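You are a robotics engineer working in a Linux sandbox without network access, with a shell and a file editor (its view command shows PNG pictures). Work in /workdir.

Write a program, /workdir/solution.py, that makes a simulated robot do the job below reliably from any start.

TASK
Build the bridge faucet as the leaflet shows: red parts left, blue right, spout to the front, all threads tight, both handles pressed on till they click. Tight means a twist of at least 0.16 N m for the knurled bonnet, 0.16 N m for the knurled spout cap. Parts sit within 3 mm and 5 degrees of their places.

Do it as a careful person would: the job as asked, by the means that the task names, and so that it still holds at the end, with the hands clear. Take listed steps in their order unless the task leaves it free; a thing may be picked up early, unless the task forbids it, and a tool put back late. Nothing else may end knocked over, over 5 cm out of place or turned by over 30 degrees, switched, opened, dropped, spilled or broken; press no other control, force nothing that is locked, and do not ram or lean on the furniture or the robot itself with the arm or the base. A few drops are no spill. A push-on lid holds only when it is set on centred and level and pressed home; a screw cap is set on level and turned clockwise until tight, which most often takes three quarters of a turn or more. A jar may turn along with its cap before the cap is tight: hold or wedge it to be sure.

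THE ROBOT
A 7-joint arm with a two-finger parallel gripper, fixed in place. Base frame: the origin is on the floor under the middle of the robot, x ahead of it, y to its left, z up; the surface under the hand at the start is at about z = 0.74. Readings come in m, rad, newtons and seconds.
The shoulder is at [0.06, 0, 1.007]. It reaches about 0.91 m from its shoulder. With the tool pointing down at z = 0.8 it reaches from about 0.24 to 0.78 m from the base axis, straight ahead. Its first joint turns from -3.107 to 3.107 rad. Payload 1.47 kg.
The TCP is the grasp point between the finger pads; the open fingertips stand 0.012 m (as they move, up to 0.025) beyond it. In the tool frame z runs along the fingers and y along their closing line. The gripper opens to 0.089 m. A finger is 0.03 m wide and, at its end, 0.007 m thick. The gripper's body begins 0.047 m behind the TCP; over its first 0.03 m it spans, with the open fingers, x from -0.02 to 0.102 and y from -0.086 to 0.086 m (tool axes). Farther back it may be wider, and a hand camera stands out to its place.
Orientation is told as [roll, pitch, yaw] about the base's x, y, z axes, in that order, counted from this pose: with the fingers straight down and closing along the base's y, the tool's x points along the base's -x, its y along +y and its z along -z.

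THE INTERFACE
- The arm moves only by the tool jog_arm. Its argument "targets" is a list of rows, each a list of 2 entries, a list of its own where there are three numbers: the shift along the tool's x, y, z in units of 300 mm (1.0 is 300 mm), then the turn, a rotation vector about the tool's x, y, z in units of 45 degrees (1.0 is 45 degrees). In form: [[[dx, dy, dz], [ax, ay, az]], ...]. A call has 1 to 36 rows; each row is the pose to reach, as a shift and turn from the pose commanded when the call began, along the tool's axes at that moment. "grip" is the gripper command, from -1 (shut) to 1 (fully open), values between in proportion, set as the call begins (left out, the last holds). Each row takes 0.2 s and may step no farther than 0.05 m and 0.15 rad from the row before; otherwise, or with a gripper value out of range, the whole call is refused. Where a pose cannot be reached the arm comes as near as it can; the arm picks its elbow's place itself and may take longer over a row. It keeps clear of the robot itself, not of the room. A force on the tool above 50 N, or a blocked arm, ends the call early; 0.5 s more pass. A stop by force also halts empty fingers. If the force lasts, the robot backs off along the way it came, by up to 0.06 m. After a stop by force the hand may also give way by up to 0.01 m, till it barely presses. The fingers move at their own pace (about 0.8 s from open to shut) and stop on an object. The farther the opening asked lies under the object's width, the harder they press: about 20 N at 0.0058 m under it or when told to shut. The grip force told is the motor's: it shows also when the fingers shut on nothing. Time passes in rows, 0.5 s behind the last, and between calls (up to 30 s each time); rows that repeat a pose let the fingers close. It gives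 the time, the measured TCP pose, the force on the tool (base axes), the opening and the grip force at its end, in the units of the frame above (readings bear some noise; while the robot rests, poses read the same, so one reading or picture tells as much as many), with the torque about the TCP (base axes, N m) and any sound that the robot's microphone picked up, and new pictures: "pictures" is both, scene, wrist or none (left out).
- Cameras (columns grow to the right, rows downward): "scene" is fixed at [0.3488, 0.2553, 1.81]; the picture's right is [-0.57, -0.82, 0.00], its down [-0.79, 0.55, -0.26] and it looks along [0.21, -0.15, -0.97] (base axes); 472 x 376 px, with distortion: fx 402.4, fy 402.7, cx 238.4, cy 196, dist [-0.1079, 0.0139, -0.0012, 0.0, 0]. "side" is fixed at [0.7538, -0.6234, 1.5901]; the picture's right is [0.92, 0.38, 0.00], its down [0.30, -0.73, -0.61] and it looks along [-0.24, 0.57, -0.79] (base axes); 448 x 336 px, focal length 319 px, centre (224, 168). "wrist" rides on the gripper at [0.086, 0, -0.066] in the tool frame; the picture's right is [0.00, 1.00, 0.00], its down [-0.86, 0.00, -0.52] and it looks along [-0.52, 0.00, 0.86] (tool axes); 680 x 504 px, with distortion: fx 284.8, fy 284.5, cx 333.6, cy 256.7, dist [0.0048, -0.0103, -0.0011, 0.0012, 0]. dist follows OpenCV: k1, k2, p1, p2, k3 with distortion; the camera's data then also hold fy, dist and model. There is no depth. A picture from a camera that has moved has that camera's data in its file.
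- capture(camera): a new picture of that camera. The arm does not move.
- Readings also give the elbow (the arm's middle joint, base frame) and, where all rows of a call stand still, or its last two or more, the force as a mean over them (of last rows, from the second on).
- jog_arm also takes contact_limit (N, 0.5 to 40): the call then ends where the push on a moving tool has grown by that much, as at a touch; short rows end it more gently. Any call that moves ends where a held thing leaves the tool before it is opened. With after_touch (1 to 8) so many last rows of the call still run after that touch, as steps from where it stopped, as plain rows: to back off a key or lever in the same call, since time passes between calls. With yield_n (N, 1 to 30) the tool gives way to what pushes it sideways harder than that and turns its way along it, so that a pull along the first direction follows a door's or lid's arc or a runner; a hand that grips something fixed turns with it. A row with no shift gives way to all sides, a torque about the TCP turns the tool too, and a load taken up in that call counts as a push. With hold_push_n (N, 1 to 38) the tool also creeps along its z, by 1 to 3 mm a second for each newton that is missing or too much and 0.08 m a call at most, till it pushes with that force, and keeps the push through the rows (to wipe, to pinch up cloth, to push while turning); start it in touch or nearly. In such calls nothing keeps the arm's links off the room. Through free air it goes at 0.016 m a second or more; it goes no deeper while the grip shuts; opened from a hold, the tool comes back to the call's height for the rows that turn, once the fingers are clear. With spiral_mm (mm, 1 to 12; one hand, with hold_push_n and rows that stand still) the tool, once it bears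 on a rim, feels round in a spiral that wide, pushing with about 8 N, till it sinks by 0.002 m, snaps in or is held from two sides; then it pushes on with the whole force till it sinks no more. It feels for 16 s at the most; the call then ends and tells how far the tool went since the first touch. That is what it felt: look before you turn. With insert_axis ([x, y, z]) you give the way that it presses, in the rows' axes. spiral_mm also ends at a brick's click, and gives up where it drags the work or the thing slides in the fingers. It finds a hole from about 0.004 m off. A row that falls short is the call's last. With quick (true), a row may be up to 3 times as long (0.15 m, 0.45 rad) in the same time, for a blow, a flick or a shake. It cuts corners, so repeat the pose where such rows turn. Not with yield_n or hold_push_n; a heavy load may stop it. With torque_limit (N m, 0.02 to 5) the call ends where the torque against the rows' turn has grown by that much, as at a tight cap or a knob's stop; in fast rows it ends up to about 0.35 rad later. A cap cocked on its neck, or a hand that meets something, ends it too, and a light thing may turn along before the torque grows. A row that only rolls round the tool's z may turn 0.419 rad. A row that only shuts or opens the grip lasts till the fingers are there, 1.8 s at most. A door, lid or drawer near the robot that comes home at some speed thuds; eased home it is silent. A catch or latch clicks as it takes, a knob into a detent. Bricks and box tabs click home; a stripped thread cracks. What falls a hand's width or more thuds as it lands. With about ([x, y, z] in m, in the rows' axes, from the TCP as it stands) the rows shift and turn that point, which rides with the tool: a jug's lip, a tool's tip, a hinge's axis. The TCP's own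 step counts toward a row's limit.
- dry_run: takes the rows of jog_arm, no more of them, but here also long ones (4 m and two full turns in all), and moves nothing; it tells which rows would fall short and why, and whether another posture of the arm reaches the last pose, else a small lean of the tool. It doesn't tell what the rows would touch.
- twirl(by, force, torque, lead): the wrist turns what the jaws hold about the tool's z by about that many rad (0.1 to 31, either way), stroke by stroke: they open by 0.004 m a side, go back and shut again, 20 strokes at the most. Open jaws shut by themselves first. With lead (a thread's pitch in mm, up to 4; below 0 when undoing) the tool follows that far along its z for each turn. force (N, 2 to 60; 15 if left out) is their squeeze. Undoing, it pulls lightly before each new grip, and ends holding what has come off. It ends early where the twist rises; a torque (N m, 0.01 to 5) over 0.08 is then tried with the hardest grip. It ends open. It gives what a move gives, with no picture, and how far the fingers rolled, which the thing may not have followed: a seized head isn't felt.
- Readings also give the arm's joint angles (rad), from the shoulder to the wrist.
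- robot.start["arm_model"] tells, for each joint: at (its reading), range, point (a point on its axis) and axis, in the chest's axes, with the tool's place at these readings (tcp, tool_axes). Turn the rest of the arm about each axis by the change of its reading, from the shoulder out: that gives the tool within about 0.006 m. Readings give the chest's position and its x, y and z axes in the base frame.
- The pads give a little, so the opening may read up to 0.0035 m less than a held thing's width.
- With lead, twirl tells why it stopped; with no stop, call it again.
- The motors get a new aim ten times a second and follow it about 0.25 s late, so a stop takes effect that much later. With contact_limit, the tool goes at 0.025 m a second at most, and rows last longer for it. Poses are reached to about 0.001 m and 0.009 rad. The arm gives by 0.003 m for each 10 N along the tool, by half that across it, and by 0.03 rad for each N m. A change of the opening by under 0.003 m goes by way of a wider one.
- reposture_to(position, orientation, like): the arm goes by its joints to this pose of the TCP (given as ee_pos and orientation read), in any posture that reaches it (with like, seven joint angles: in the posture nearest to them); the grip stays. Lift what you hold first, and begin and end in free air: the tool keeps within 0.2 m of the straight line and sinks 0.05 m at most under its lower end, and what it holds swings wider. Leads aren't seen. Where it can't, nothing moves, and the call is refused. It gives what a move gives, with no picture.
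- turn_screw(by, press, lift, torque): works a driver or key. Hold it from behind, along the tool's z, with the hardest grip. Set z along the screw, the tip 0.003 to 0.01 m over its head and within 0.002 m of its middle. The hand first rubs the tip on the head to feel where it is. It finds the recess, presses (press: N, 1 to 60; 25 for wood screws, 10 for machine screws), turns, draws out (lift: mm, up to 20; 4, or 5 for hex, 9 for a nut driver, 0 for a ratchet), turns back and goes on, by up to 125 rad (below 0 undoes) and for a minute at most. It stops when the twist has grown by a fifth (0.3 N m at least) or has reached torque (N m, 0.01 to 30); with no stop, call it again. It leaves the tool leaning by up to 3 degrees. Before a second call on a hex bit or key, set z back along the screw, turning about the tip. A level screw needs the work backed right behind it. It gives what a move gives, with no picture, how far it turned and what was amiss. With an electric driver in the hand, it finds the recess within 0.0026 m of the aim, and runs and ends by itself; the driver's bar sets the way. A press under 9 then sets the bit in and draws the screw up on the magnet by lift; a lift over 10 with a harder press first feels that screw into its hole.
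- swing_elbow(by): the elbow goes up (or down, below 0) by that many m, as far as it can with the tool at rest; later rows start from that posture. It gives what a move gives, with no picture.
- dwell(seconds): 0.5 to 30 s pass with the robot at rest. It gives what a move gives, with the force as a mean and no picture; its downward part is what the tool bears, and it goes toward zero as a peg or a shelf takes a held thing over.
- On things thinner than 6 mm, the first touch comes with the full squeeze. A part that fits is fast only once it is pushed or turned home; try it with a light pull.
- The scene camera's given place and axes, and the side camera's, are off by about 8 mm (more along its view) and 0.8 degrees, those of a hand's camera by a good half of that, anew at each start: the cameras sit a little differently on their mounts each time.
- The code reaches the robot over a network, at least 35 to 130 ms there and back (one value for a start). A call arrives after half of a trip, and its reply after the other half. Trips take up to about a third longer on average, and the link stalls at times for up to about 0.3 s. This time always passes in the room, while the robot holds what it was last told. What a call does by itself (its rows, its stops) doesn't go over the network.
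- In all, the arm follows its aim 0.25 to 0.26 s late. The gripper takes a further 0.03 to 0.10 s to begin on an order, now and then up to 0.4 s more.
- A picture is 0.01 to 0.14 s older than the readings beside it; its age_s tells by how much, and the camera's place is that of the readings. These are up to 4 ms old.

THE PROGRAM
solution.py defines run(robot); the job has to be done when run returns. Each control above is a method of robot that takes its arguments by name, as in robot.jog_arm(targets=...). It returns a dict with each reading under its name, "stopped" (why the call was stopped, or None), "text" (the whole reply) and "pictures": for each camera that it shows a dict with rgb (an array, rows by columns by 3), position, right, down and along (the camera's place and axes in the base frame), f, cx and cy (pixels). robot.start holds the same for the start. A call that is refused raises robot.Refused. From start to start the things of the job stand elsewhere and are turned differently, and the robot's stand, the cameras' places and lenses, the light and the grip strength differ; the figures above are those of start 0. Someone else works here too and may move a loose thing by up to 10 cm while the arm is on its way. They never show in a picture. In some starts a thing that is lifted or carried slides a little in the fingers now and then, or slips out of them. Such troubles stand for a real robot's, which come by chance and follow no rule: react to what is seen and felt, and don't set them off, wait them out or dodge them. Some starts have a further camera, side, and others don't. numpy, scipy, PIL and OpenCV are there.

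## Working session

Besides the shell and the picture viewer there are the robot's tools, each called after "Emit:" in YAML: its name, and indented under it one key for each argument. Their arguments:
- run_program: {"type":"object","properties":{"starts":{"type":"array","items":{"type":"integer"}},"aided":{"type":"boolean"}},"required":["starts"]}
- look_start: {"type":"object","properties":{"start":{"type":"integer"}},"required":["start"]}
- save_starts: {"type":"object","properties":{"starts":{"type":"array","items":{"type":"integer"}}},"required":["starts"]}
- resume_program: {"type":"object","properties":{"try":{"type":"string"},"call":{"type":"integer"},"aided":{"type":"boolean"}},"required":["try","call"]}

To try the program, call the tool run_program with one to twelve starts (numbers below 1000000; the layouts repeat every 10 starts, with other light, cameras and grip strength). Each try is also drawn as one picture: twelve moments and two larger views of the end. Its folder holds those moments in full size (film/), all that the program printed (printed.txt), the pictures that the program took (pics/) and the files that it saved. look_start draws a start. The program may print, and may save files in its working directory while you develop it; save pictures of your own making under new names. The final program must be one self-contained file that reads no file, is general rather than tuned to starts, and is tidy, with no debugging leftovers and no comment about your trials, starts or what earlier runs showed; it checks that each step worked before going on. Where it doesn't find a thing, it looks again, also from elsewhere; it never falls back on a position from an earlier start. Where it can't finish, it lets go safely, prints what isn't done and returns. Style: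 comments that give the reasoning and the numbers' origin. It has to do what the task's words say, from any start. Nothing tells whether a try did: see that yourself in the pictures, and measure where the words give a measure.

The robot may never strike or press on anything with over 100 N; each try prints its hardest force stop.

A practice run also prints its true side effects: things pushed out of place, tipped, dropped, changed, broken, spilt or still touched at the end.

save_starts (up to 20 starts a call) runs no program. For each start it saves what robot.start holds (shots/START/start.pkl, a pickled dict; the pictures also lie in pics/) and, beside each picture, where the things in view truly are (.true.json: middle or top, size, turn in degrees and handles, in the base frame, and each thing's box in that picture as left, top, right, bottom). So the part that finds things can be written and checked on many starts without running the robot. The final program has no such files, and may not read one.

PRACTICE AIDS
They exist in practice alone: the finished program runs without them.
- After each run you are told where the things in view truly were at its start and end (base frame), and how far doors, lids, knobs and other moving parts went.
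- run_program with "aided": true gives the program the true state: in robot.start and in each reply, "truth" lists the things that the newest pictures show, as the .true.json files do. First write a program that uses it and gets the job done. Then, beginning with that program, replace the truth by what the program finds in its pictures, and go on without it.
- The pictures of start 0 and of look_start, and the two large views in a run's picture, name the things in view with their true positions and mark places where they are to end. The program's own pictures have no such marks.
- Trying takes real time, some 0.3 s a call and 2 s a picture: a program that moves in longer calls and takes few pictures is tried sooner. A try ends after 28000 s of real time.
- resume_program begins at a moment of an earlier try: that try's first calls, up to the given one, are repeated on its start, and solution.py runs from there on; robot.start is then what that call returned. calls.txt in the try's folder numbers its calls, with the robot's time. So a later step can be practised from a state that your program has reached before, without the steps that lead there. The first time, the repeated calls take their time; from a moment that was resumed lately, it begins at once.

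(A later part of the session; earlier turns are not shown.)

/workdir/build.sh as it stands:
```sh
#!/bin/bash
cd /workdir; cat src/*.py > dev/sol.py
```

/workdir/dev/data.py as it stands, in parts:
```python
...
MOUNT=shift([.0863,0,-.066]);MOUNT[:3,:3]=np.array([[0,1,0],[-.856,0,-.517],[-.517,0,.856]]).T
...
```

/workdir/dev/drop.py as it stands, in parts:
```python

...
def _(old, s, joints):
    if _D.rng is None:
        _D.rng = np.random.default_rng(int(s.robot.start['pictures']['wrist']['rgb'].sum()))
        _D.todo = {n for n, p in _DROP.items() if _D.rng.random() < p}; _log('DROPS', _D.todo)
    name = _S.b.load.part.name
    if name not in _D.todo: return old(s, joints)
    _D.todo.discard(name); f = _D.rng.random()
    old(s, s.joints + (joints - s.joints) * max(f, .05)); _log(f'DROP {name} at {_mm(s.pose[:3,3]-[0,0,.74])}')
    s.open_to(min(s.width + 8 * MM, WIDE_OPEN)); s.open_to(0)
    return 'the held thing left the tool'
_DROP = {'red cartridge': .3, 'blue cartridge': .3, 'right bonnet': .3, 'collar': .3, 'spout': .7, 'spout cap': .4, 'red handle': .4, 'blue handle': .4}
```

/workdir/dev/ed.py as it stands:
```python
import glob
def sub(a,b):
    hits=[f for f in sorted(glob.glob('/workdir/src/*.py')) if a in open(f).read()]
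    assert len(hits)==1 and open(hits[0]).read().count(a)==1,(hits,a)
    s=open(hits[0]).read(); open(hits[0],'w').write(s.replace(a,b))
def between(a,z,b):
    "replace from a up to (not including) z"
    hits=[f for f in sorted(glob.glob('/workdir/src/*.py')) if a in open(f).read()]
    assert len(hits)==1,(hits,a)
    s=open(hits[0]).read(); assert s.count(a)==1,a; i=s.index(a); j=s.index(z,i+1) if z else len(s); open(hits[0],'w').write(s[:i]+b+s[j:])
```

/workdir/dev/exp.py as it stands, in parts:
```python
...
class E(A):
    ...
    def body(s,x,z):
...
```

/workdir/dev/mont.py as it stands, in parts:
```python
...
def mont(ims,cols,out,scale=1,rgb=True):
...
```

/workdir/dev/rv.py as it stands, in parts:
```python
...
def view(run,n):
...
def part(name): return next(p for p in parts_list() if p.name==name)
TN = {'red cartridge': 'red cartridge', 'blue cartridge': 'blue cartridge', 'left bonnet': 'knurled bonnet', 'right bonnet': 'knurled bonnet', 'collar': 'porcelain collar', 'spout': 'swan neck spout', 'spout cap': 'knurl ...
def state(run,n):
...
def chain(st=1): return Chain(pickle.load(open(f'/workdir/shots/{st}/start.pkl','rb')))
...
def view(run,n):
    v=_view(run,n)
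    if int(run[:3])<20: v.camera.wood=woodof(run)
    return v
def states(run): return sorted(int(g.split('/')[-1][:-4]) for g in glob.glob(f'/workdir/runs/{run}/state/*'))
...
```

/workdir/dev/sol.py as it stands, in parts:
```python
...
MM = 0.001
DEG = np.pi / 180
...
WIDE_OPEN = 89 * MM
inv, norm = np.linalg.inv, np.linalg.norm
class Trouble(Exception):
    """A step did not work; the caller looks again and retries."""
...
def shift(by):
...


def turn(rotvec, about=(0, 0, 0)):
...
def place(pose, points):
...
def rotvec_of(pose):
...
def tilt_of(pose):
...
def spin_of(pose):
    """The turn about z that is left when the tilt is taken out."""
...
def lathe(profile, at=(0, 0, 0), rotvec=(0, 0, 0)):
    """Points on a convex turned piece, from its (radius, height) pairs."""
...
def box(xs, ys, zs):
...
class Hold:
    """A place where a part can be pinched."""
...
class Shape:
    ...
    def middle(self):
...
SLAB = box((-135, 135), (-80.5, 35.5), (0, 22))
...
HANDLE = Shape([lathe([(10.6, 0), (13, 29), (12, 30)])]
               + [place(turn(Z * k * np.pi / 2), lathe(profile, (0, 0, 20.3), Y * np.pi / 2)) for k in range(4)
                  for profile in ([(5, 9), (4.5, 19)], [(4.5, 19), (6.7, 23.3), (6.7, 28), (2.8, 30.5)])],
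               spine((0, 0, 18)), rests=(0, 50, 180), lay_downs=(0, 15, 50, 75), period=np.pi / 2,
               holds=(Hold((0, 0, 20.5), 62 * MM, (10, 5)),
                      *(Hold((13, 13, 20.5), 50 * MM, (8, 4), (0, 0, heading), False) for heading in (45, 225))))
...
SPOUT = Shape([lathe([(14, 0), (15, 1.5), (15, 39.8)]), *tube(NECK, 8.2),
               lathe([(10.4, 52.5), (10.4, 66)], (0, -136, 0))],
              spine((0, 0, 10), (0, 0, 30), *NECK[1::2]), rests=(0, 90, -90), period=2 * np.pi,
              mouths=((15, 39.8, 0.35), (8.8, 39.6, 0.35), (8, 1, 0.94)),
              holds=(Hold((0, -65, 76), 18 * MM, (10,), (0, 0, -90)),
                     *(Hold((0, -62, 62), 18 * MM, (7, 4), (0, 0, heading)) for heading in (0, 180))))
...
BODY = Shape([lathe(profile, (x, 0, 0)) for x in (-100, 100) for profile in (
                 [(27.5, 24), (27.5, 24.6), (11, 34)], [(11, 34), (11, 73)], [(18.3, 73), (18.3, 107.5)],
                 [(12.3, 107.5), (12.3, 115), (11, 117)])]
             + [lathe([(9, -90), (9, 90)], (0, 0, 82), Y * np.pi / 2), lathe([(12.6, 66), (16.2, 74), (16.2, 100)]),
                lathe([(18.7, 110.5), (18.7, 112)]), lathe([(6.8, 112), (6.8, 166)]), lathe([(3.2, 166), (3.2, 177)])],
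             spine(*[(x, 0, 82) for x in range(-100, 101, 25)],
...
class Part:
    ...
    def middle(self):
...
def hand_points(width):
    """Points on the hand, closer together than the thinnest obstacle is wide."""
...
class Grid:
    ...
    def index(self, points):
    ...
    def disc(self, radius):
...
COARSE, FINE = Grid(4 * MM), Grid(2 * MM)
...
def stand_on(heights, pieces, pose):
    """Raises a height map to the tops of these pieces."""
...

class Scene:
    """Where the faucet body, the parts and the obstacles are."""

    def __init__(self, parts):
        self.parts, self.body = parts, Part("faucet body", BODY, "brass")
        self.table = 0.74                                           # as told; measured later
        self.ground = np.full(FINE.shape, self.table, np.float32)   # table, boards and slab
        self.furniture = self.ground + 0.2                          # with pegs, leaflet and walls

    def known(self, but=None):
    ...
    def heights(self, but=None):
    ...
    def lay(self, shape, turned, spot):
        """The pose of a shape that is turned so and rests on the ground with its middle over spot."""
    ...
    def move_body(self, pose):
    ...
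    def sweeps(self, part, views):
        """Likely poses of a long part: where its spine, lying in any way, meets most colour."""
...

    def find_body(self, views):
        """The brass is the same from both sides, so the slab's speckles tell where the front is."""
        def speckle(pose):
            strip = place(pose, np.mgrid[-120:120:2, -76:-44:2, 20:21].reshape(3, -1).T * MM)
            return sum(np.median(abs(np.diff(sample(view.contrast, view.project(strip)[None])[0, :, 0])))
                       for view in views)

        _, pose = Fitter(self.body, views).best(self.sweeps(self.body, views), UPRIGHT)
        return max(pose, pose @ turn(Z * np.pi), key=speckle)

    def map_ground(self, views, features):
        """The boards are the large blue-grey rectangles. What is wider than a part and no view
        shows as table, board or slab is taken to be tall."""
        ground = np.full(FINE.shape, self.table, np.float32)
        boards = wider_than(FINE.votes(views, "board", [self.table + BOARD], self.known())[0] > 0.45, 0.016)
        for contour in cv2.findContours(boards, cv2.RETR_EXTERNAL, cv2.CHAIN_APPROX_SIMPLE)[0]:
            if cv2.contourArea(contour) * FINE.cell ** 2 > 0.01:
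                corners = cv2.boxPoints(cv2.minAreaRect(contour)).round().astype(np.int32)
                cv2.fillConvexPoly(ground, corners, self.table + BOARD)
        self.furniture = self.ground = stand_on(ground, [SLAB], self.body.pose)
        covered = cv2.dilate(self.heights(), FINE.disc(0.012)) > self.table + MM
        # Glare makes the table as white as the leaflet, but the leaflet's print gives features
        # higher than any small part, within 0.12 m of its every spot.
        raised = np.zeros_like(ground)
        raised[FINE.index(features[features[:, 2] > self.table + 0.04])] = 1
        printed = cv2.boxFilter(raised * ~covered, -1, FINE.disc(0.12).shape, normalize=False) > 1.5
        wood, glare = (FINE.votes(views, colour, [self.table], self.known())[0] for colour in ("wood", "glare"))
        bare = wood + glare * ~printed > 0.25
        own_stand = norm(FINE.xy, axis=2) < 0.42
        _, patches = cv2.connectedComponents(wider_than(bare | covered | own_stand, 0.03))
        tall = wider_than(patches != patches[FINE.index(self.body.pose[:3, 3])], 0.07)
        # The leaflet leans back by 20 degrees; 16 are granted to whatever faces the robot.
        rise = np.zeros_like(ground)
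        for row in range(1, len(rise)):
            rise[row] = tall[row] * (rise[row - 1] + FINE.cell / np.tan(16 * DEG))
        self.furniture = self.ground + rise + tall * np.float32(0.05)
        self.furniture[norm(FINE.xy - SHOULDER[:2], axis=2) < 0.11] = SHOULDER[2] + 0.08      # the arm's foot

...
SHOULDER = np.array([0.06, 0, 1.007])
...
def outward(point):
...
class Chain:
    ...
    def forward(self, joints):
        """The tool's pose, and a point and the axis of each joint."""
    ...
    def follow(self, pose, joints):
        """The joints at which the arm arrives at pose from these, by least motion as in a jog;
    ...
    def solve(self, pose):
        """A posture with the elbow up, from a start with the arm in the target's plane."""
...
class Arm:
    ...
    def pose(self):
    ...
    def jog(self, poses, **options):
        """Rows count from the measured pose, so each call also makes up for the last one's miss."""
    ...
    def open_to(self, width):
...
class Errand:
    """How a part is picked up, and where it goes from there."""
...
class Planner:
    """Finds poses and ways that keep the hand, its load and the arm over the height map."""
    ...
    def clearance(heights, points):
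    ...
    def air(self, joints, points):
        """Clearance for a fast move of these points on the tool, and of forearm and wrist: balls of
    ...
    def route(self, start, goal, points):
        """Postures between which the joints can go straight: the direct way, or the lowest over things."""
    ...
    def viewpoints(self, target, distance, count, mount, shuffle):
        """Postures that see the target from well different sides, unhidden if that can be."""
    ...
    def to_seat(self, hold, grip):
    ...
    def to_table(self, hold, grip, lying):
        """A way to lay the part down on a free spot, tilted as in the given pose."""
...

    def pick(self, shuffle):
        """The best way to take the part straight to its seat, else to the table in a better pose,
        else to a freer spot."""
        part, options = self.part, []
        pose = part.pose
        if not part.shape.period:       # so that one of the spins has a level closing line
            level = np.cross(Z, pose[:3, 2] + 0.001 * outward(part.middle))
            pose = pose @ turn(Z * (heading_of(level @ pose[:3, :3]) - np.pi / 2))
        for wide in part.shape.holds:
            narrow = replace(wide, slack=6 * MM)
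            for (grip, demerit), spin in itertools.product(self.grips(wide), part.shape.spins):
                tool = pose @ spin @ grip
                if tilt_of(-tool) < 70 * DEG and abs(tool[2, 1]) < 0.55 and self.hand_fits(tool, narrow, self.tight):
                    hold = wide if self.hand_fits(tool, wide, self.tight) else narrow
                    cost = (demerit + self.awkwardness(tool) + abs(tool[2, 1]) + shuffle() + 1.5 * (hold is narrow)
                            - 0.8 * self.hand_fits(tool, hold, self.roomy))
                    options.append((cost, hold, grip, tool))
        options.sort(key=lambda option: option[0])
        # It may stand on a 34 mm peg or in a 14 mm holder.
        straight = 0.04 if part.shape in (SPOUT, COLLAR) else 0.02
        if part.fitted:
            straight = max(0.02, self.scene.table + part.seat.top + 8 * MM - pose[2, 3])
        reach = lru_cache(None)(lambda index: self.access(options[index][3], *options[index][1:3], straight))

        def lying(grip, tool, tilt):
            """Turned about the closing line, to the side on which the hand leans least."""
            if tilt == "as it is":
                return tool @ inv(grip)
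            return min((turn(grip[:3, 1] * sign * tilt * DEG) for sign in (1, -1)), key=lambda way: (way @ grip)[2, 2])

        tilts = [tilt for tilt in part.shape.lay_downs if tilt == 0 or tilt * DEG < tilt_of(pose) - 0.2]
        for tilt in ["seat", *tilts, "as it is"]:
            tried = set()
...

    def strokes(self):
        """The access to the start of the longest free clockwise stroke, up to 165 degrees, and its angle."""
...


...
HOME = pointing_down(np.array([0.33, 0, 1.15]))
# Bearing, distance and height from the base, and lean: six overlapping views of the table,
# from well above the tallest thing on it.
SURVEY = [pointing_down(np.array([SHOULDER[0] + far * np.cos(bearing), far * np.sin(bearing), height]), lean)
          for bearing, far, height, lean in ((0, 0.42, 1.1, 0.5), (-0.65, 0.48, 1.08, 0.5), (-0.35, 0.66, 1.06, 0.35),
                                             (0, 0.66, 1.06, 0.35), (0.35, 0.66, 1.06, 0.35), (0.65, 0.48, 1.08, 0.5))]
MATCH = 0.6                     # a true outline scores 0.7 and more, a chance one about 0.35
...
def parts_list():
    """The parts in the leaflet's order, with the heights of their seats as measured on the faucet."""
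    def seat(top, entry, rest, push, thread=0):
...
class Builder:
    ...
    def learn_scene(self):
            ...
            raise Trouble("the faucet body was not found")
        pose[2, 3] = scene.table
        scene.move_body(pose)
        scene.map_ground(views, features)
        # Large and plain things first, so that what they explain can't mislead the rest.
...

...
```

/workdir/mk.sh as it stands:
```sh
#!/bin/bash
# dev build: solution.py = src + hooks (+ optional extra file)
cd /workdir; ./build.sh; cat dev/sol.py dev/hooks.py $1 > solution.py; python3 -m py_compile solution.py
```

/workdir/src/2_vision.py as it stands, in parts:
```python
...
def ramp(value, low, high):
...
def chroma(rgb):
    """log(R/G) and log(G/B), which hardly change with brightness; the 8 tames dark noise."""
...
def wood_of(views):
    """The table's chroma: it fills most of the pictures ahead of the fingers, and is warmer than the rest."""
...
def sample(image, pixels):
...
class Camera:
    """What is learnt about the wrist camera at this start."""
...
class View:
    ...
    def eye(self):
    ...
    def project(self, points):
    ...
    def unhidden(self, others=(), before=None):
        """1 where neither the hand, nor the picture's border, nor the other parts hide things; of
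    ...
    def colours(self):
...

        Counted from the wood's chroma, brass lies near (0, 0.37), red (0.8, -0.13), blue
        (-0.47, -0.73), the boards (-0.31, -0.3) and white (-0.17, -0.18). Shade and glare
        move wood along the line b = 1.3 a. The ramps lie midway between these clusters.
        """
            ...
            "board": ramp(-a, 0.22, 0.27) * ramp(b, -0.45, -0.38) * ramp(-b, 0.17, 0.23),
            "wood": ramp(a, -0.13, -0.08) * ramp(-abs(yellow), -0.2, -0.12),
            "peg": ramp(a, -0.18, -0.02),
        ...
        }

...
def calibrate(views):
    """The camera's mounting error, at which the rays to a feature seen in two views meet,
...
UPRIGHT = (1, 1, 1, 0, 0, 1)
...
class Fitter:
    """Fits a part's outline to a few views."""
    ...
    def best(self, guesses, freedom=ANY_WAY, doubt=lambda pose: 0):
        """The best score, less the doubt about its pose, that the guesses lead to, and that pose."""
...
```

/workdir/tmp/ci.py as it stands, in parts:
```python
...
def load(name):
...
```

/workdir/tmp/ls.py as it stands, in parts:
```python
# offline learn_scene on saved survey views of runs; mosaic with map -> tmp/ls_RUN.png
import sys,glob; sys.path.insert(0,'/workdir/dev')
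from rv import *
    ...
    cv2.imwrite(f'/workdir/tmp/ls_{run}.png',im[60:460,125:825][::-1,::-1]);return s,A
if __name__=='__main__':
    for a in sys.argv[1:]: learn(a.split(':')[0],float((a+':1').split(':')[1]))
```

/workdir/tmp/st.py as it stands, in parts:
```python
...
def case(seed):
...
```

View /workdir/tmp/m.png

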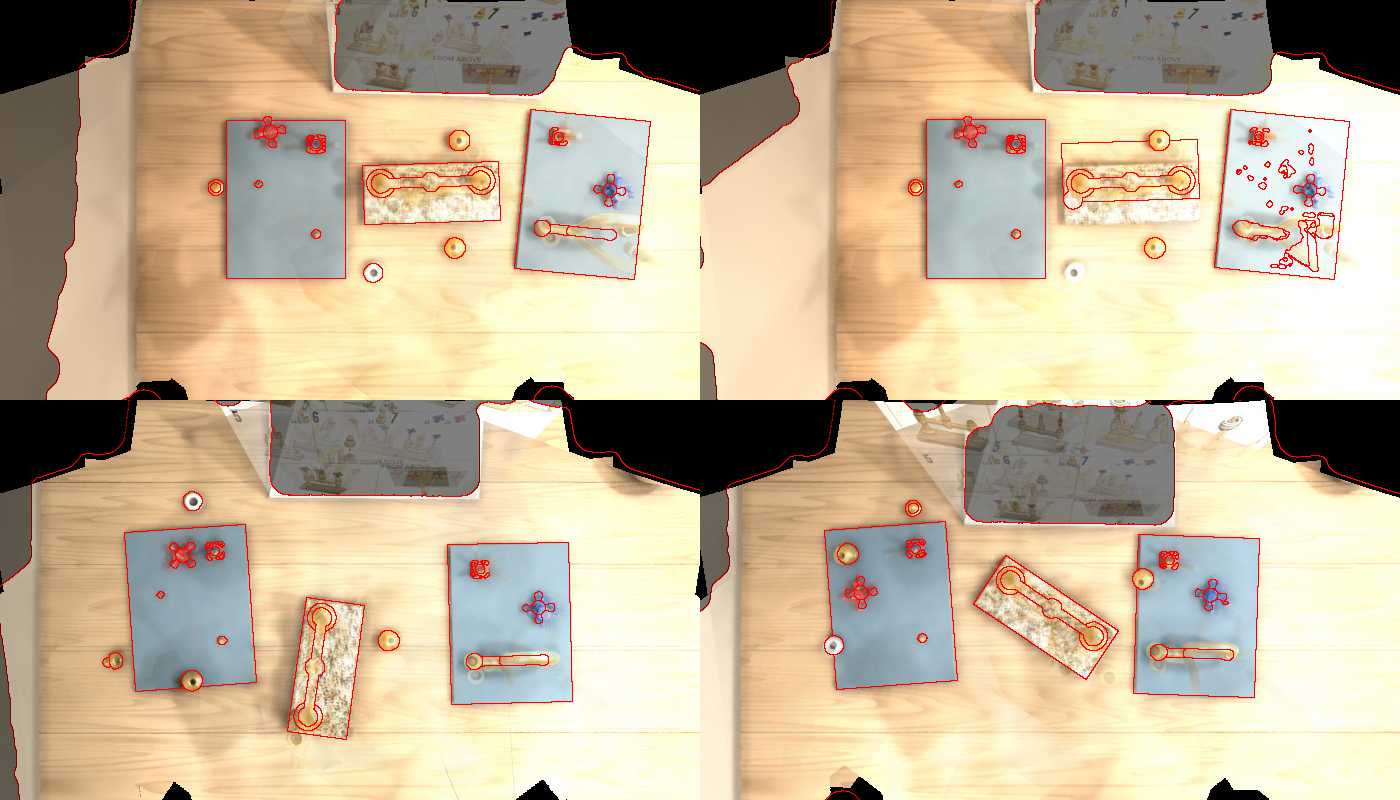

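```bash
cd /workdir && cat > tmp/wl.py <<'EOF'
import sys; sys.path.insert(0,'/workdir/dev')
from rv import *
import collections
R=[r.split('/')[-1] for r in sorted(glob.glob('/workdir/runs/02[56]*')+glob.glob('/workdir/runs/019*'))]
W={}
for run in R:
    s,d=state(run,states(run)[0]);row=s.furniture[250]>s.table+.1;y=FINE.xy[250,:,1];W[run]=y[(y>.3)&row].min()
L=collections.defaultdict(list)
for r in R: L[r[-1]].append(W[r])
print({k:np.round(v,2).tolist() for k,v in sorted(L.items())})
for run in R:
    w=min(L[run[-1]]);o=[]
    for y0,y1 in ((w+.04,w+.14),(w-.1,w-.02)):
        P=np.array([(x,y,.74) for x in np.arange(.45,.8,.01) for y in np.arange(y0,y1,.01)]);C=[]
        for n in (5,6):
            v=view(run,n);u=v.project(P)[None];ok=sample(v.unhidden(),u)[0]>.9
            im=cv2.GaussianBlur(v.rgb,(0,0),2);c=sample(im,u)[0][ok];C.append(np.c_[chroma(c)-v.camera.wood,c[:,0]/100])
        C=np.vstack(C);o.append(np.r_[np.percentile(C[:,0],[10,90]),np.percentile(C[:,1],[10,90]),np.median(C[:,2])])
    print(run[-2:],(np.array(o)*100).round().astype(int).tolist(),(v.camera.wood*100).round(),end='\n' if R.index(run)%2 else '  | ')
EOF
python3 tmp/wl.py | tr -d ','
```

```text
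{'0': [0.7 0.71 0.71 0.71] '1': [0.6 0.67 0.59 0.69] '2': [0.54 0.55 0.6] '3': [0.69 0.69 0.69] '4': [0.52 0.55 0.45] '5': [0.76 0.7 0.67] '6': [0.7 0.72 0.71] '7': [0.65 0.7 0.64 0.71] '8': [0.78 0.65] '9': [0.55 0.56 0.54]}
20 [[-13 -12 -16 -15 150] [0 1 1 3 125]] [16. 26.]  | 21 [[-13 -11 -17 -15 149] [0 2 0 3 150]] [20. 29.]
22 [[-16 -15 -20 -19 181] [0 1 0 2 158]] [22. 28.]  | 23 [[-11 -10 -14 -12 138] [-9 2 -11 3 140]] [18. 21.]
24 [[-14 -13 -19 -18 153] [-1 3 -1 3 134]] [21. 28.]  | 25 [[-11 -11 -14 -13 189] [-8 1 -10 2 166]] [17. 23.]
26 [[-12 -11 -14 -13 165] [-11 1 -13 3 142]] [18. 26.]  | 27 [[-14 -13 -20 -19 174] [0 1 0 2 164]] [21. 31.]
28 [[-11 -10 -13 -12 151] [0 1 0 2 166]] [18. 26.]  | 29 [[-12 -12 -15 -14 162] [0 2 1 3 151]] [20. 28.]
30 [[-12 -11 -16 -15 166] [-1 1 -1 2 168]] [22. 31.]  | 31 [[-12 -11 -16 -15 165] [0 2 0 2 162]] [19. 26.]
33 [[4 5 9 11 170] [5 17 11 28 150]] [0. 0.]  | 34 [[12 13 16 17 216] [23 27 30 35 191]] [0. 0.]
35 [[7 8 13 14 143] [11 20 17 30 138]] [0. 0.]  | 36 [[8 9 17 18 142] [9 21 19 33 121]] [0. 0.]
37 [[6 7 10 11 169] [18 19 25 27 150]] [0. 0.]  | 38 [[14 15 18 19 166] [26 28 33 36 170]] [0. 0.]
39 [[7 8 11 12 176] [20 21 27 30 172]] [0. 0.]  | 40 [[6 6 11 12 174] [17 19 26 29 144]] [0. 0.]
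41 [[5 6 11 12 150] [18 19 29 31 163]] [0. 0.]  | 42 [[5 6 12 13 149] [19 20 31 33 147]] [0. 0.]
45 [[8 9 10 12 170] [12 22 17 30 140]] [0. 0.]  | 47 [[5 7 10 12 179] [21 23 31 33 143]] [0. 0.]
50 [[8 9 10 11 147] [19 21 25 28 153]] [0. 0.]  | 51 [[9 11 16 18 130] [20 22 30 32 142]] [0. 0.]
52 [[-1 0 9 10 136] [11 13 24 26 128]] [0. 0.]  | 53 [[8 9 13 14 183] [10 21 16 30 156]] [0. 0.]
54 [[3 5 8 10 143] [17 20 27 31 127]] [0. 0.]  | 56 [[8 9 11 12 140] [10 21 12 28 133]] [0. 0.]
57 [[11 13 14 16 153] [22 24 28 30 165]] [0. 0.]  | 59 [[4 5 11 12 151] [18 19 28 30 146]] [0. 0.]
```

```bash
cd /workdir && sed -i 's/    if int(run\[:3\])<20: v.camera.wood=woodof(run)/    if int(run[:3])<20 or n<7: v.camera.wood=woodof(run)/' dev/rv.py && python3 - <<'EOF'
import sys; sys.path.insert(0,'dev')
from ed import *
sub('''"wood": ramp(a, -0.13, -0.08) * ramp''','''"wood": ramp(a + b, -0.2, -0.12) * ramp''')
sub('''the boards (-0.31, -0.3) and white (-0.17, -0.18). Shade and glare
        move wood along the line b = 1.3 a. The ramps lie midway between these clusters.''','''the boards (-0.31, -0.3), white (-0.17, -0.18) and the walls (-0.12, -0.15).
        Shade and glare move wood along the line b = 1.3 a. The ramps lie between these clusters.''')
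between('''    def find_body(self, views):''','''    def map_ground(''','''    def find_body(self, views):
        return Fitter(self.body, views).best(self.sweeps(self.body, views), UPRIGHT)[1]

''')
sub('''class Scene:
''','''def face_front(pose, features):
    """The body's brass is the same from both sides; the slab's speckles, which give hundreds of
    features, show where its wide side is."""
    x, y, z = place(inv(pose), features).T
    beyond_narrow_side = (abs(x) < 135 * MM) & (abs(abs(y) - 60 * MM) < 18 * MM) & (abs(z - 22 * MM) < 5 * MM)
    side = np.sign(y[beyond_narrow_side]).sum()
    if abs(side) < 10:
        raise Trouble("the faucet's front can't be told")
    return pose if side < 0 else pose @ turn(Z * np.pi)


class Scene:
''')
sub('''        pose[2, 3] = scene.table
        scene.move_body(pose)
''','''        pose[2, 3] = scene.table
        scene.move_body(face_front(pose, features))
''')
EOF
./build.sh; cat > tmp/wl2.py <<'EOF'
import sys; sys.path.insert(0,'/workdir/dev')
from rv import *
cv2.setNumThreads(1)
R=sorted([r.split('/')[-1] for r in glob.glob('/workdir/runs/02[56]*')+glob.glob('/workdir/runs/019*')],key=lambda r:r[-1])
k=int(sys.argv[1]);T=[]
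for run in R[16*k:16*k+16]:
    s0,d=state(run,states(run)[0]);A=[view(run,n) for n in range(1,11)];cam=Camera(d['cam'][0],wood_of(A[:6]))
    for v in A: v.camera=cam
    F=calibrate(A)[1];s=Scene(parts_list());s.table=s0.table;s.body.pose=s0.body.pose;s.map_ground(A[:6],F)
    x,y,z=place(inv(s.body.pose),F).T;m=(abs(x)<.135)&(abs(abs(y)-.06)<.018)&(abs(z-.022)<.005)
    row=s.furniture[250]>s.table+.1;Y_=FINE.xy[250,:,1];print(run[-2:],Y_[(Y_>.3)&row].min().round(2),(y[m]<0).sum(),(y[m]>0).sum(),end=' | ')
    H=((s.heights()-s.table)/.25).clip(0,1)**.5
    T.append(cv2.resize(cv2.applyColorMap((H*255).astype(np.uint8),cv2.COLORMAP_VIRIDIS)[::-1,::-1,::-1],None,fx=.26,fy=.26,interpolation=cv2.INTER_AREA))
np.save(f'/workdir/tmp/t{k}.npy',T)
EOF
python3 tmp/wl2.py 0 > tmp/a.txt & python3 tmp/wl2.py 1 > tmp/b.txt; wait; cat tmp/a.txt tmp/b.txt; python3 -c "
import sys; sys.path.insert(0,'/workdir/dev')
from rv import *
mont([*np.load('tmp/t0.npy'),*np.load('tmp/t1.npy')],6,'tmp/m.png')"
```

```text
50 0.68 1940 0 | 40 0.68 1580 0 | 30 0.68 2017 0 | 20 0.69 2466 0 | 41 0.58 1583 0 | 51 0.58 1680 0 | 21 0.58 1328 0 | 31 0.58 1669 0 | 52 0.53 1642 1 | 42 0.53 1790 0 | 22 0.53 2157 0 | 33 0.63 1732 0 | 53 0.64 1715 0 | 23 0.63 1571 0 | 34 0.44 729 0 | 54 0.43 1776 5 | 24 0.43 1576 0 | 45 0.63 1982 0 | 35 0.63 1706 0 | 25 0.63 1970 2 | 56 0.63 783 0 | 36 0.63 643 0 | 26 0.63 747 0 | 57 0.63 1460 0 | 37 0.64 1653 0 | 47 0.63 1608 0 | 27 0.63 1409 0 | 38 0.63 1629 0 | 28 0.63 938 0 | 39 0.53 2041 0 | 59 0.53 2127 0 | 29 0.53 1864 0 | 
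```

View /workdir/tmp/m.png

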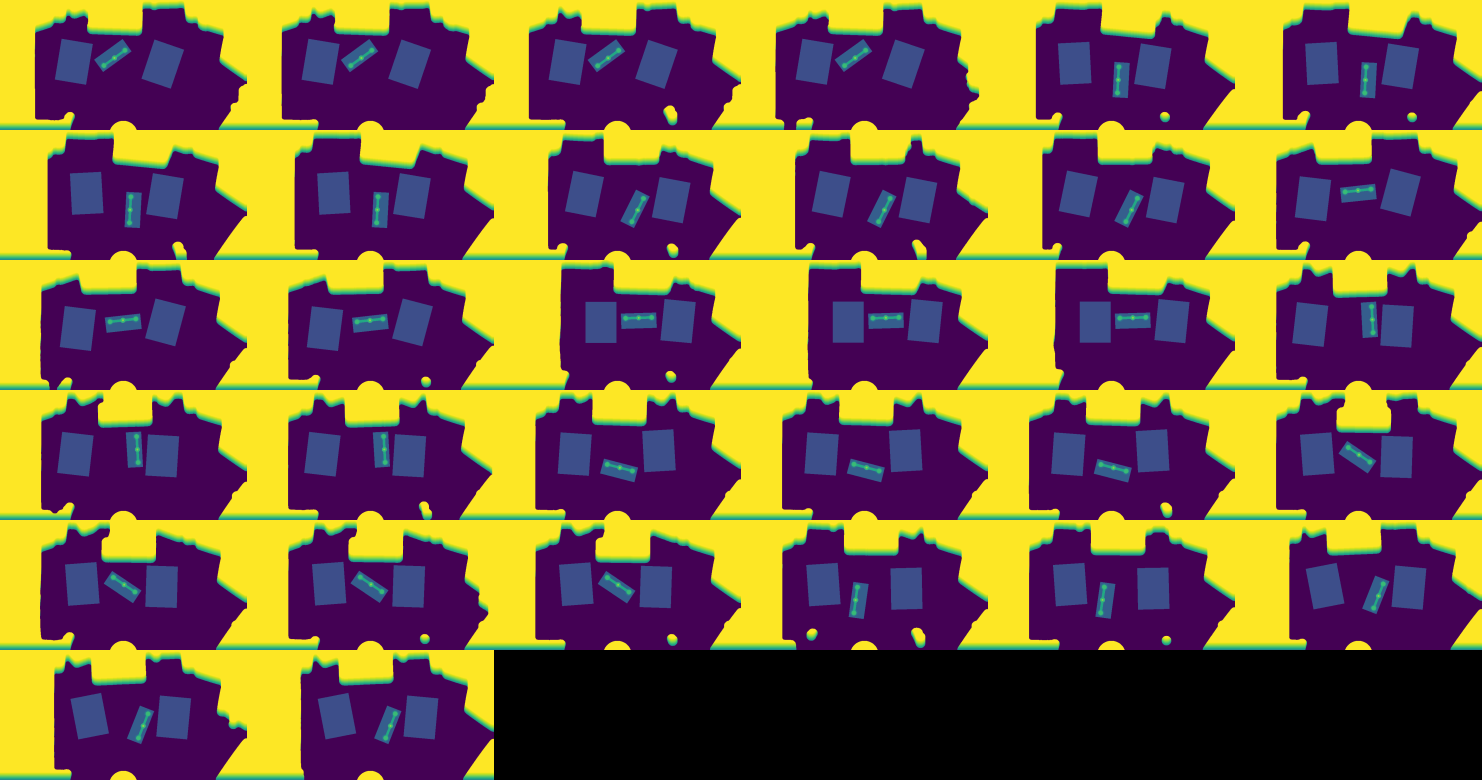

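```bash
cd /workdir && python3 - <<'EOF'
import sys; sys.path.insert(0,'dev')
from ed import *
sub("(0.65, 0.48, 1.08, 0.5))]","(0.65, 0.43, 1.08, 0.55))]")
sub("# from well above the tallest thing on it.","# from well above the tallest thing on it and clear of the wall at the left.")
EOF
./build.sh; cat > tmp/rl.py <<'EOF'
import sys,glob; sys.path.insert(0,'/workdir/dev')
from rv import *
import collections
cv2.setNumThreads(1)
def layout(seed):
    r=np.random.default_rng(seed);s=Scene(parts_list());dy=r.choice([-.2,-.15,-.1,-.1,-.05,0,0,0,0,.05,.1]);T=s.table
    ground=np.full(FINE.shape,T,np.float32);BD=box((-120,120),(-160,160),(0,14))
    while 1:
        L=shift((r.uniform(.56,.64),dy+r.uniform(.31,.39),T))@turn(Z*r.uniform(-110,-72)*DEG);R=shift((r.uniform(.55,.64),dy-r.uniform(.26,.36),T))@turn(Z*r.uniform(-110,-72)*DEG)
        Lf=shift((r.uniform(.78,.86),dy+r.uniform(-.1,.1),T))@turn(Z*r.uniform(-8,8)*DEG)
        loc=place(inv(Lf),np.dstack([FINE.xy,ground]));tall=(loc[...,0]>0)&(abs(loc[...,1])<.205)|(FINE.xy[...,1]>.63+dy)|(FINE.xy[...,0]>1.04)|(FINE.xy[...,1]<-.75)
        rise=np.zeros_like(ground)
        for row in range(1,len(rise)): rise[row]=tall[row]*(rise[row-1]+FINE.cell/np.tan(16*DEG))
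        g=stand_on(stand_on(ground,[BD],L),[BD],R)
        if (tall&(g>T+.001)).any(): continue
        f=g+rise+tall*np.float32(.05);ok=False
        yaw=r.uniform(0,7)
        for _ in range(50):
            B=shift((r.uniform(.46,.72),dy+r.uniform(-.12,.12),T))@turn(Z*yaw)@shift(.0225*Y)
            if not ((stand_on(ground,[SLAB],B)>T+.001)&(cv2.dilate(f,FINE.disc(.008))>T+.001)).any(): ok=True;break
        if ok: break
    s.body.pose=B;s.ground=stand_on(g,[SLAB],B);s.furniture=np.maximum(f,s.ground);s.furniture[norm(FINE.xy-SHOULDER[:2],axis=2)<.11]=SHOULDER[2]+.08
    P={p.name:p for p in s.parts};hold=[box((-14,14),(-14,14),(0,13))]
    P['red cartridge'].pose=R@shift((-.06,.11,.014));P['blue cartridge'].pose=L@shift((.06,.11,.014));P['blue handle'].pose=R@shift((r.uniform(.02,.07),r.uniform(0,.04),.014))@turn(Z*r.uniform(0,7))
    P['spout'].pose=R@shift((-.07,-.075,.014))@turn(Z*np.pi/2)
    for n in ('red cartridge','blue cartridge'): s.furniture=stand_on(s.furniture,hold,P[n].pose)
    for q,h in ((P['spout'].pose,35),(L@shift((.06,-.07,.014)),13),(L@shift((-.055,.03,.014)),13)): s.furniture=stand_on(s.furniture,[lathe([(8,0),(8,h)])],q)
    for n,tilts in (('collar',[0]),('left bonnet',[0]*8+[148]),('right bonnet',[0]*8+[148]),('red handle',[0]*12+[50]),('spout cap',[0]*4+[114])):
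        p=P[n];H=s.heights();Hd=cv2.dilate(np.where(H>T+.0145,H,0).astype(np.float32),FINE.disc(.01));tilt=r.choice(tilts)
        while 1:
            spot=np.array([r.uniform(.42,.83),dy+r.uniform(-.35,.48),0]);pose=s.lay(p.shape,turn(Z*r.uniform(0,7))@turn(Y*tilt*DEG)@turn(Z*45*DEG),spot);Q=place(pose,p.shape.points)
            if norm(spot)<.88 and Planner.clearance(H,Q)>-1e-4 and not Hd[FINE.index(Q)].any(): break
        p.pose=pose
    return s
def dry(seed):
    s=layout(seed);ch=chain(1);cur=[ch.solve(HOME)];out=[];rng=np.random.default_rng(0)
    def go(j,w,load=None,part=None):
        pts=hand_points(w) if load is None else np.vstack([hand_points(w),load]);pl=Planner(s,ch,part)
        for share in (0,.1,.2):
            lack=-pl.air(cur[0],pts)
            if lack>=0:
                t=ch.forward(cur[0])[0];a=share*(SHOULDER+.45*outward(t[:3,3])-t[:3,3]);q=ch.follow(shift((*a[:2],min(lack+.006,.2)))@t,cur[0])
                if q is None: raise Trouble('rise')
                cur[0]=q
        pl.route(cur[0],j,pts);cur[0]=j
    def look(shape,pose,sh):
        d,c={BODY:(.3,4),SPOUT:(.26,3)}.get(shape,(.2,3));n=0
        for j in Planner(s,ch).viewpoints(place(pose,shape.middle),d,c,MOUNT,sh):
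            with suppress(NoWay): go(j,WIDE_OPEN);n+=1
        if n<2: raise Trouble('views')
    def step(p,sh):
        for k in range(6):
            if p.fitted: break
            look(p.shape,p.pose,sh);e=Planner(s,ch,p).pick(sh);go(e.there.joints,e.hold.opening);go(e.onward.joints,e.hold.width,place(inv(e.grip),p.shape.points),p)
            p.pose=e.onward.path[-1]@inv(e.grip);p.fitted=e.to_seat
            if not e.to_seat and tilt_of(p.pose)<35*DEG: p.pose=s.lay(p.shape,np.eye(4),p.middle)
            if e.to_seat and tilt_of(-e.grip)>35*DEG: out.append(f'({p.name[-6:]} slant {tilt_of(-e.grip)/DEG:.0f})')
        else: raise Trouble('loop')
        look(p.shape,p.pose,sh)
        if p.seat.thread:
            a,ang=Planner(s,ch,p).strokes();go(a.joints,p.shape.holds[0].opening);look(BODY,s.body.pose,sh)
            if ang<70*DEG or tilt_of(-a.path[-1])>.1: out.append(f'({p.name[-6:]} stroke {ang/DEG:.0f} tilt {tilt_of(-a.path[-1])/DEG:.0f})')
        if p.shape in (SPOUT,HANDLE): e=Planner(s,ch,p).pick(sh);go(e.there.joints,e.hold.opening)
    for p in s.parts+[s.parts[5]]:
        for att in range(4):
            try: step(p,lambda:.3*att*rng.random());break
            except Trouble as t: last=f'{p.name} t{tilt_of(p.pose)/DEG:.0f} {p.middle[:2].round(2)}{" fitted"*p.fitted}: {t}'
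        else: out.append('FAIL '+last);break
        if att: out.append('retry '+last)
    return s,out
if __name__=='__main__':
    for seed in range(int(sys.argv[1]),int(sys.argv[2])):
        s,out=dry(seed);print(seed,s.body.pose[:2,3].round(2),round(spin_of(s.body.pose)/DEG),*out,flush=True)
EOF
(timeout 560 python3 tmp/rl.py 0 100 > tmp/a.txt 2>&1 &  timeout 560 python3 tmp/rl.py 100 200 > tmp/b.txt 2>&1; wait); cat tmp/a.txt tmp/b.txt | wc -l; cat tmp/a.txt tmp/b.txt | grep -E '[a-z]'
```

```text
65
2 [0.52 0.02] -134 (bonnet slant 90) (collar slant 40)
3 [ 0.59 -0.04] 157 (bonnet slant 40) (ut cap slant 90)
4 [0.58 0.01] 2 (bonnet slant 40)
6 [0.51 0.06] 21 (ut cap slant 90)
7 [0.56 0.09] 122 (ut cap slant 40)
10 [0.56 0.04] -29 (bonnet slant 90)
12 [0.64 0.04] 75 (ut cap slant 60)
13 [0.53 0.1 ] -160 (bonnet slant 90)
14 [ 0.5 -0.1] -61 (bonnet slant 70) (ut cap slant 90)
15 [0.54 0.12] -47 (handle slant 40)
25 [ 0.72 -0.02] -52 (bonnet stroke 120 tilt 10)
26 [ 0.6  -0.04] -157 FAIL red handle t50 [0.7  0.43]: no way to grip it
27 [ 0.5  -0.13] 162 (tridge slant 40)
29 [0.52 0.2 ] -44 (ut cap slant 90)
31 [0.61 0.02] -123 (bonnet slant 80)
100 [0.52 0.05] 34 (ut cap slant 90)
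101 [ 0.65 -0.09] -37 (bonnet slant 60)
102 [0.53 0.03] 44 (ut cap slant 90)
105 [ 0.61 -0.13] -137 retry left bonnet t0 [ 0.72 -0.14]: no free way for the arm
109 [0.58 0.06] 35 (ut cap slant 90)
110 [ 0.64 -0.02] -150 (bonnet slant 50) (bonnet slant 70) (ut cap slant 90)
113 [ 0.63 -0.17] -164 FAIL red handle t50 [0.82 0.15]: no way to grip it
114 [ 0.44 -0.13] 64 (ut cap slant 90)
118 [0.66 0.01] 29 (bonnet slant 40)
119 [ 0.62 -0.01] 54 (bonnet slant 80)
121 [0.65 0.02] -47 (ut cap slant 90)
122 [0.62 0.1 ] 13 (bonnet slant 60)
124 [0.48 0.15] 133 (bonnet slant 90)
```

```bash
cd /workdir && cat > tmp/sv.py <<'EOF'
import sys; sys.path.insert(0,'/workdir/tmp')
from st import *
T=[]
for seed in map(int,sys.argv[1:]):
    s,p,tilt,ch,d=case(seed);H=((s.heights()-s.table)/.2).clip(0,1)**.5;im=cv2.applyColorMap((H*255).astype(np.uint8),cv2.COLORMAP_VIRIDIS)[...,::-1].copy()
    im[stand_on(0*H,p.shape.pieces,p.pose)>0]=(255,0,0);i,j=FINE.index(p.middle);im=cv2.resize(im[i-60:i+60,j-60:j+60][::-1,::-1],(240,240),interpolation=cv2.INTER_NEAREST)
    cv2.putText(im,f'{seed} {p.middle[:2].round(2)}',(3,14),0,.45,(255,255,255));T.append(im)
mont(T,5,'/workdir/tmp/m.png')
EOF
python3 tmp/sv.py 5 100 175 181 217 94 107 212 214 154
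```

```text
(no output)
```

View /workdir/tmp/m.png

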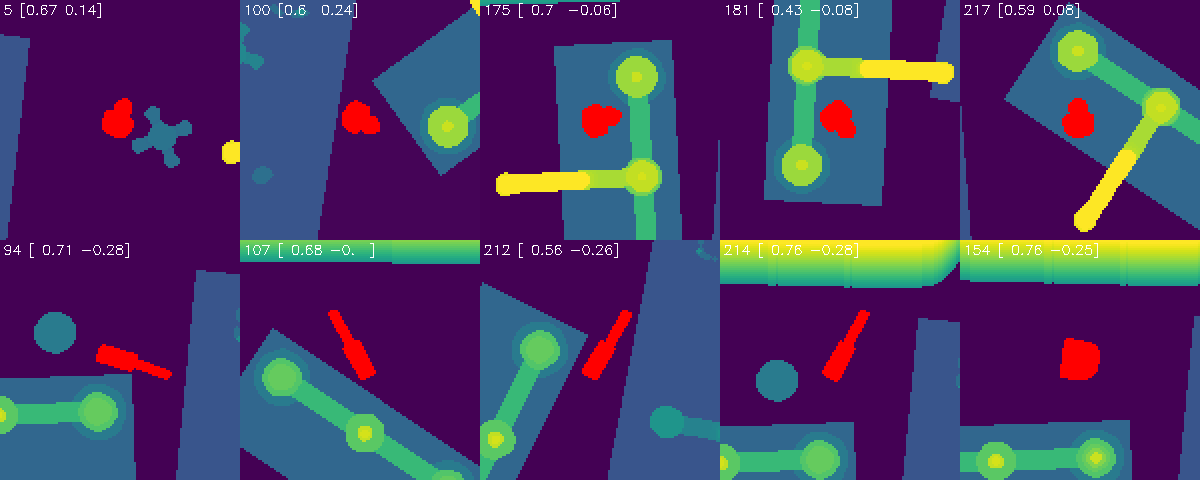

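```bash
cd /workdir && python3 - <<'EOF'
import sys; sys.path.insert(0,'dev')
from ed import *
between('''    def pick(self, shuffle):''','''        if not part.shape.period:       # so that one''','''    def pick(self, shuffle):
        """The best way to take the part straight to its seat, else to the table in a better pose,
        else to a freer spot."""
        shape = self.part.shape
        tilts = [tilt for tilt in shape.lay_downs if tilt == 0 or tilt * DEG < tilt_of(self.part.pose) - 0.2]
        if errand := (self.errand(shape.holds, ["seat", *tilts, "as it is"], shuffle)
                      or self.errand(self.skew_holds(), ["as it is"], shuffle)):
            return errand
        raise Trouble("no way to grip it")

    def skew_holds(self):
        """For a small part that lies where no proper hold fits, a pinch from any side. It either
        holds, or turns the part square to the fingers for the next attempt."""
        part, shape = self.part, self.part.shape
        if part.fitted or shape is SPOUT:
            return
        points = shape.points - shape.middle
        bulk = points[norm(points, axis=1) < 35 * MM]       # all but a cartridge's stem
        for heading in range(0, 360, 30):
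            turned = inv(part.pose) @ turn(Z * heading * DEG)
            width = round(2 * abs(bulk @ turned[:3, 1]).max(), 3)
            yield Hold(tuple(shape.middle / MM), width, (7, 3), tuple(rotvec_of(turned) / DEG), for_fitting=False)

    def errand(self, holds, goals, shuffle):
        """The best errand in one of the holds to the first goal that has one: the seat, or a tilt on the table."""
        part, options = self.part, []
        pose = part.pose
''')
sub("        for wide in part.shape.holds:","        for wide in holds:")
between('''        tilts = [tilt for tilt in part.shape.lay_downs''','''    def strokes(self):''','''        for goal in goals:
            tried = set()
            for index, (_, hold, grip, tool) in enumerate(options):
                if id(grip) not in tried and reach(index):
                    tried.add(id(grip))
                    if onward := (self.to_seat(hold, grip) if goal == "seat"
                                  else self.to_table(hold, grip, lying(grip, tool, goal))):
                        return Errand(hold, grip, reach(index), onward, goal == "seat")
        return None

''')
for f in ('dev/hooks.py','tmp/st.py'):
    s=open(f).read();import re
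    s=re.sub(r'\[h\.centre for h in ([a-z.]+)\.shape\.holds\]\.index\(hold\.centre\)',r'([h.centre for h in \1.shape.holds]+[0]*5+[hold.centre]).index(hold.centre)',s);open(f,'w').write(s)
s=open('tmp/st.py').read().replace("in range(int(sys.argv[1]),int(sys.argv[2])):","in (range(int(sys.argv[1]),int(sys.argv[2])) if len(sys.argv)==3 else map(int,sys.argv[1:])):");open('tmp/st.py','w').write(s)
EOF
./build.sh; python3 tmp/st.py 5 100 175 181 217 & python3 tmp/st.py 94 107 212 214 154; wait
```

```text
('bonnet', 90) {'t90h7': 1}
('cartridge', 90) {'FAIL94': 1, 't90h1': 3}
time 2.856903314590454 3.081362009048462
('cap', 114) {'t114h8': 4, 'FAIL175': 1}
time 2.915522003173828 3.0561723709106445
```

```bash
cd /workdir && python3 - <<'EOF'
s=open('dev/drop.py').read()
s=s.replace("    s.open_to(min(s.width + 8 * MM, WIDE_OPEN)); s.open_to(0)\n","""    p = s.pose; q = shift(.03 * Z) @ p @ turn(Y * -.45)
    if s.chain.follow(q, s.joints) is not None and tilt_of(-q) < .8: s.jog(line(p, q, .02))
    s.open_to(min(s.width + 8 * MM, WIDE_OPEN)); s.open_to(0)
""")
s=s.replace("_DROP = {'red cartridge': .3, 'blue cartridge': .3, 'right bonnet': .3, 'collar': .3, 'spout': .7, 'spout cap': .4, 'red handle': .4, 'blue handle': .4}","_DROP = {'red cartridge': .3, 'blue cartridge': .4, 'right bonnet': .5, 'collar': .2, 'spout': .6, 'spout cap': .9, 'red handle': .3, 'blue handle': .3}")
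open('dev/drop.py','w').write(s)
EOF
./mk.sh dev/drop.py; (timeout 500 python3 tmp/st.py 250 500 > tmp/a.txt 2>&1 & timeout 500 python3 tmp/st.py 500 750 > tmp/b.txt 2>&1; wait); cat tmp/a.txt tmp/b.txt | grep -E 'FAIL|time|Error'
```

```text
('cartridge', 90) {'S': 49, 't90h2': 7, 't90h1': 6, 'FAIL495': 1, 'FAIL497': 1}
('handle', 50) {'t0h1': 9, 'FAIL263r': 1, 't50h8': 2}
('handle', 180) {'t75h0': 10, 't75h1': 3, 't180h1': 2, 't180h0': 1, 'FAIL480': 1}
time 0.8144554243087768 3.6939120292663574
('cartridge', 90) {'S': 32, 't90h2': 11, 't90h1': 9, 'FAIL725': 1}
('collar', 0) {'S': 18, 'FAIL741': 1}
('spout', 93) {'S': 7, 'FAIL646': 1, 'FAIL668r': 1, 't93h1': 4}
time 0.8079133596420288 3.623058557510376
```

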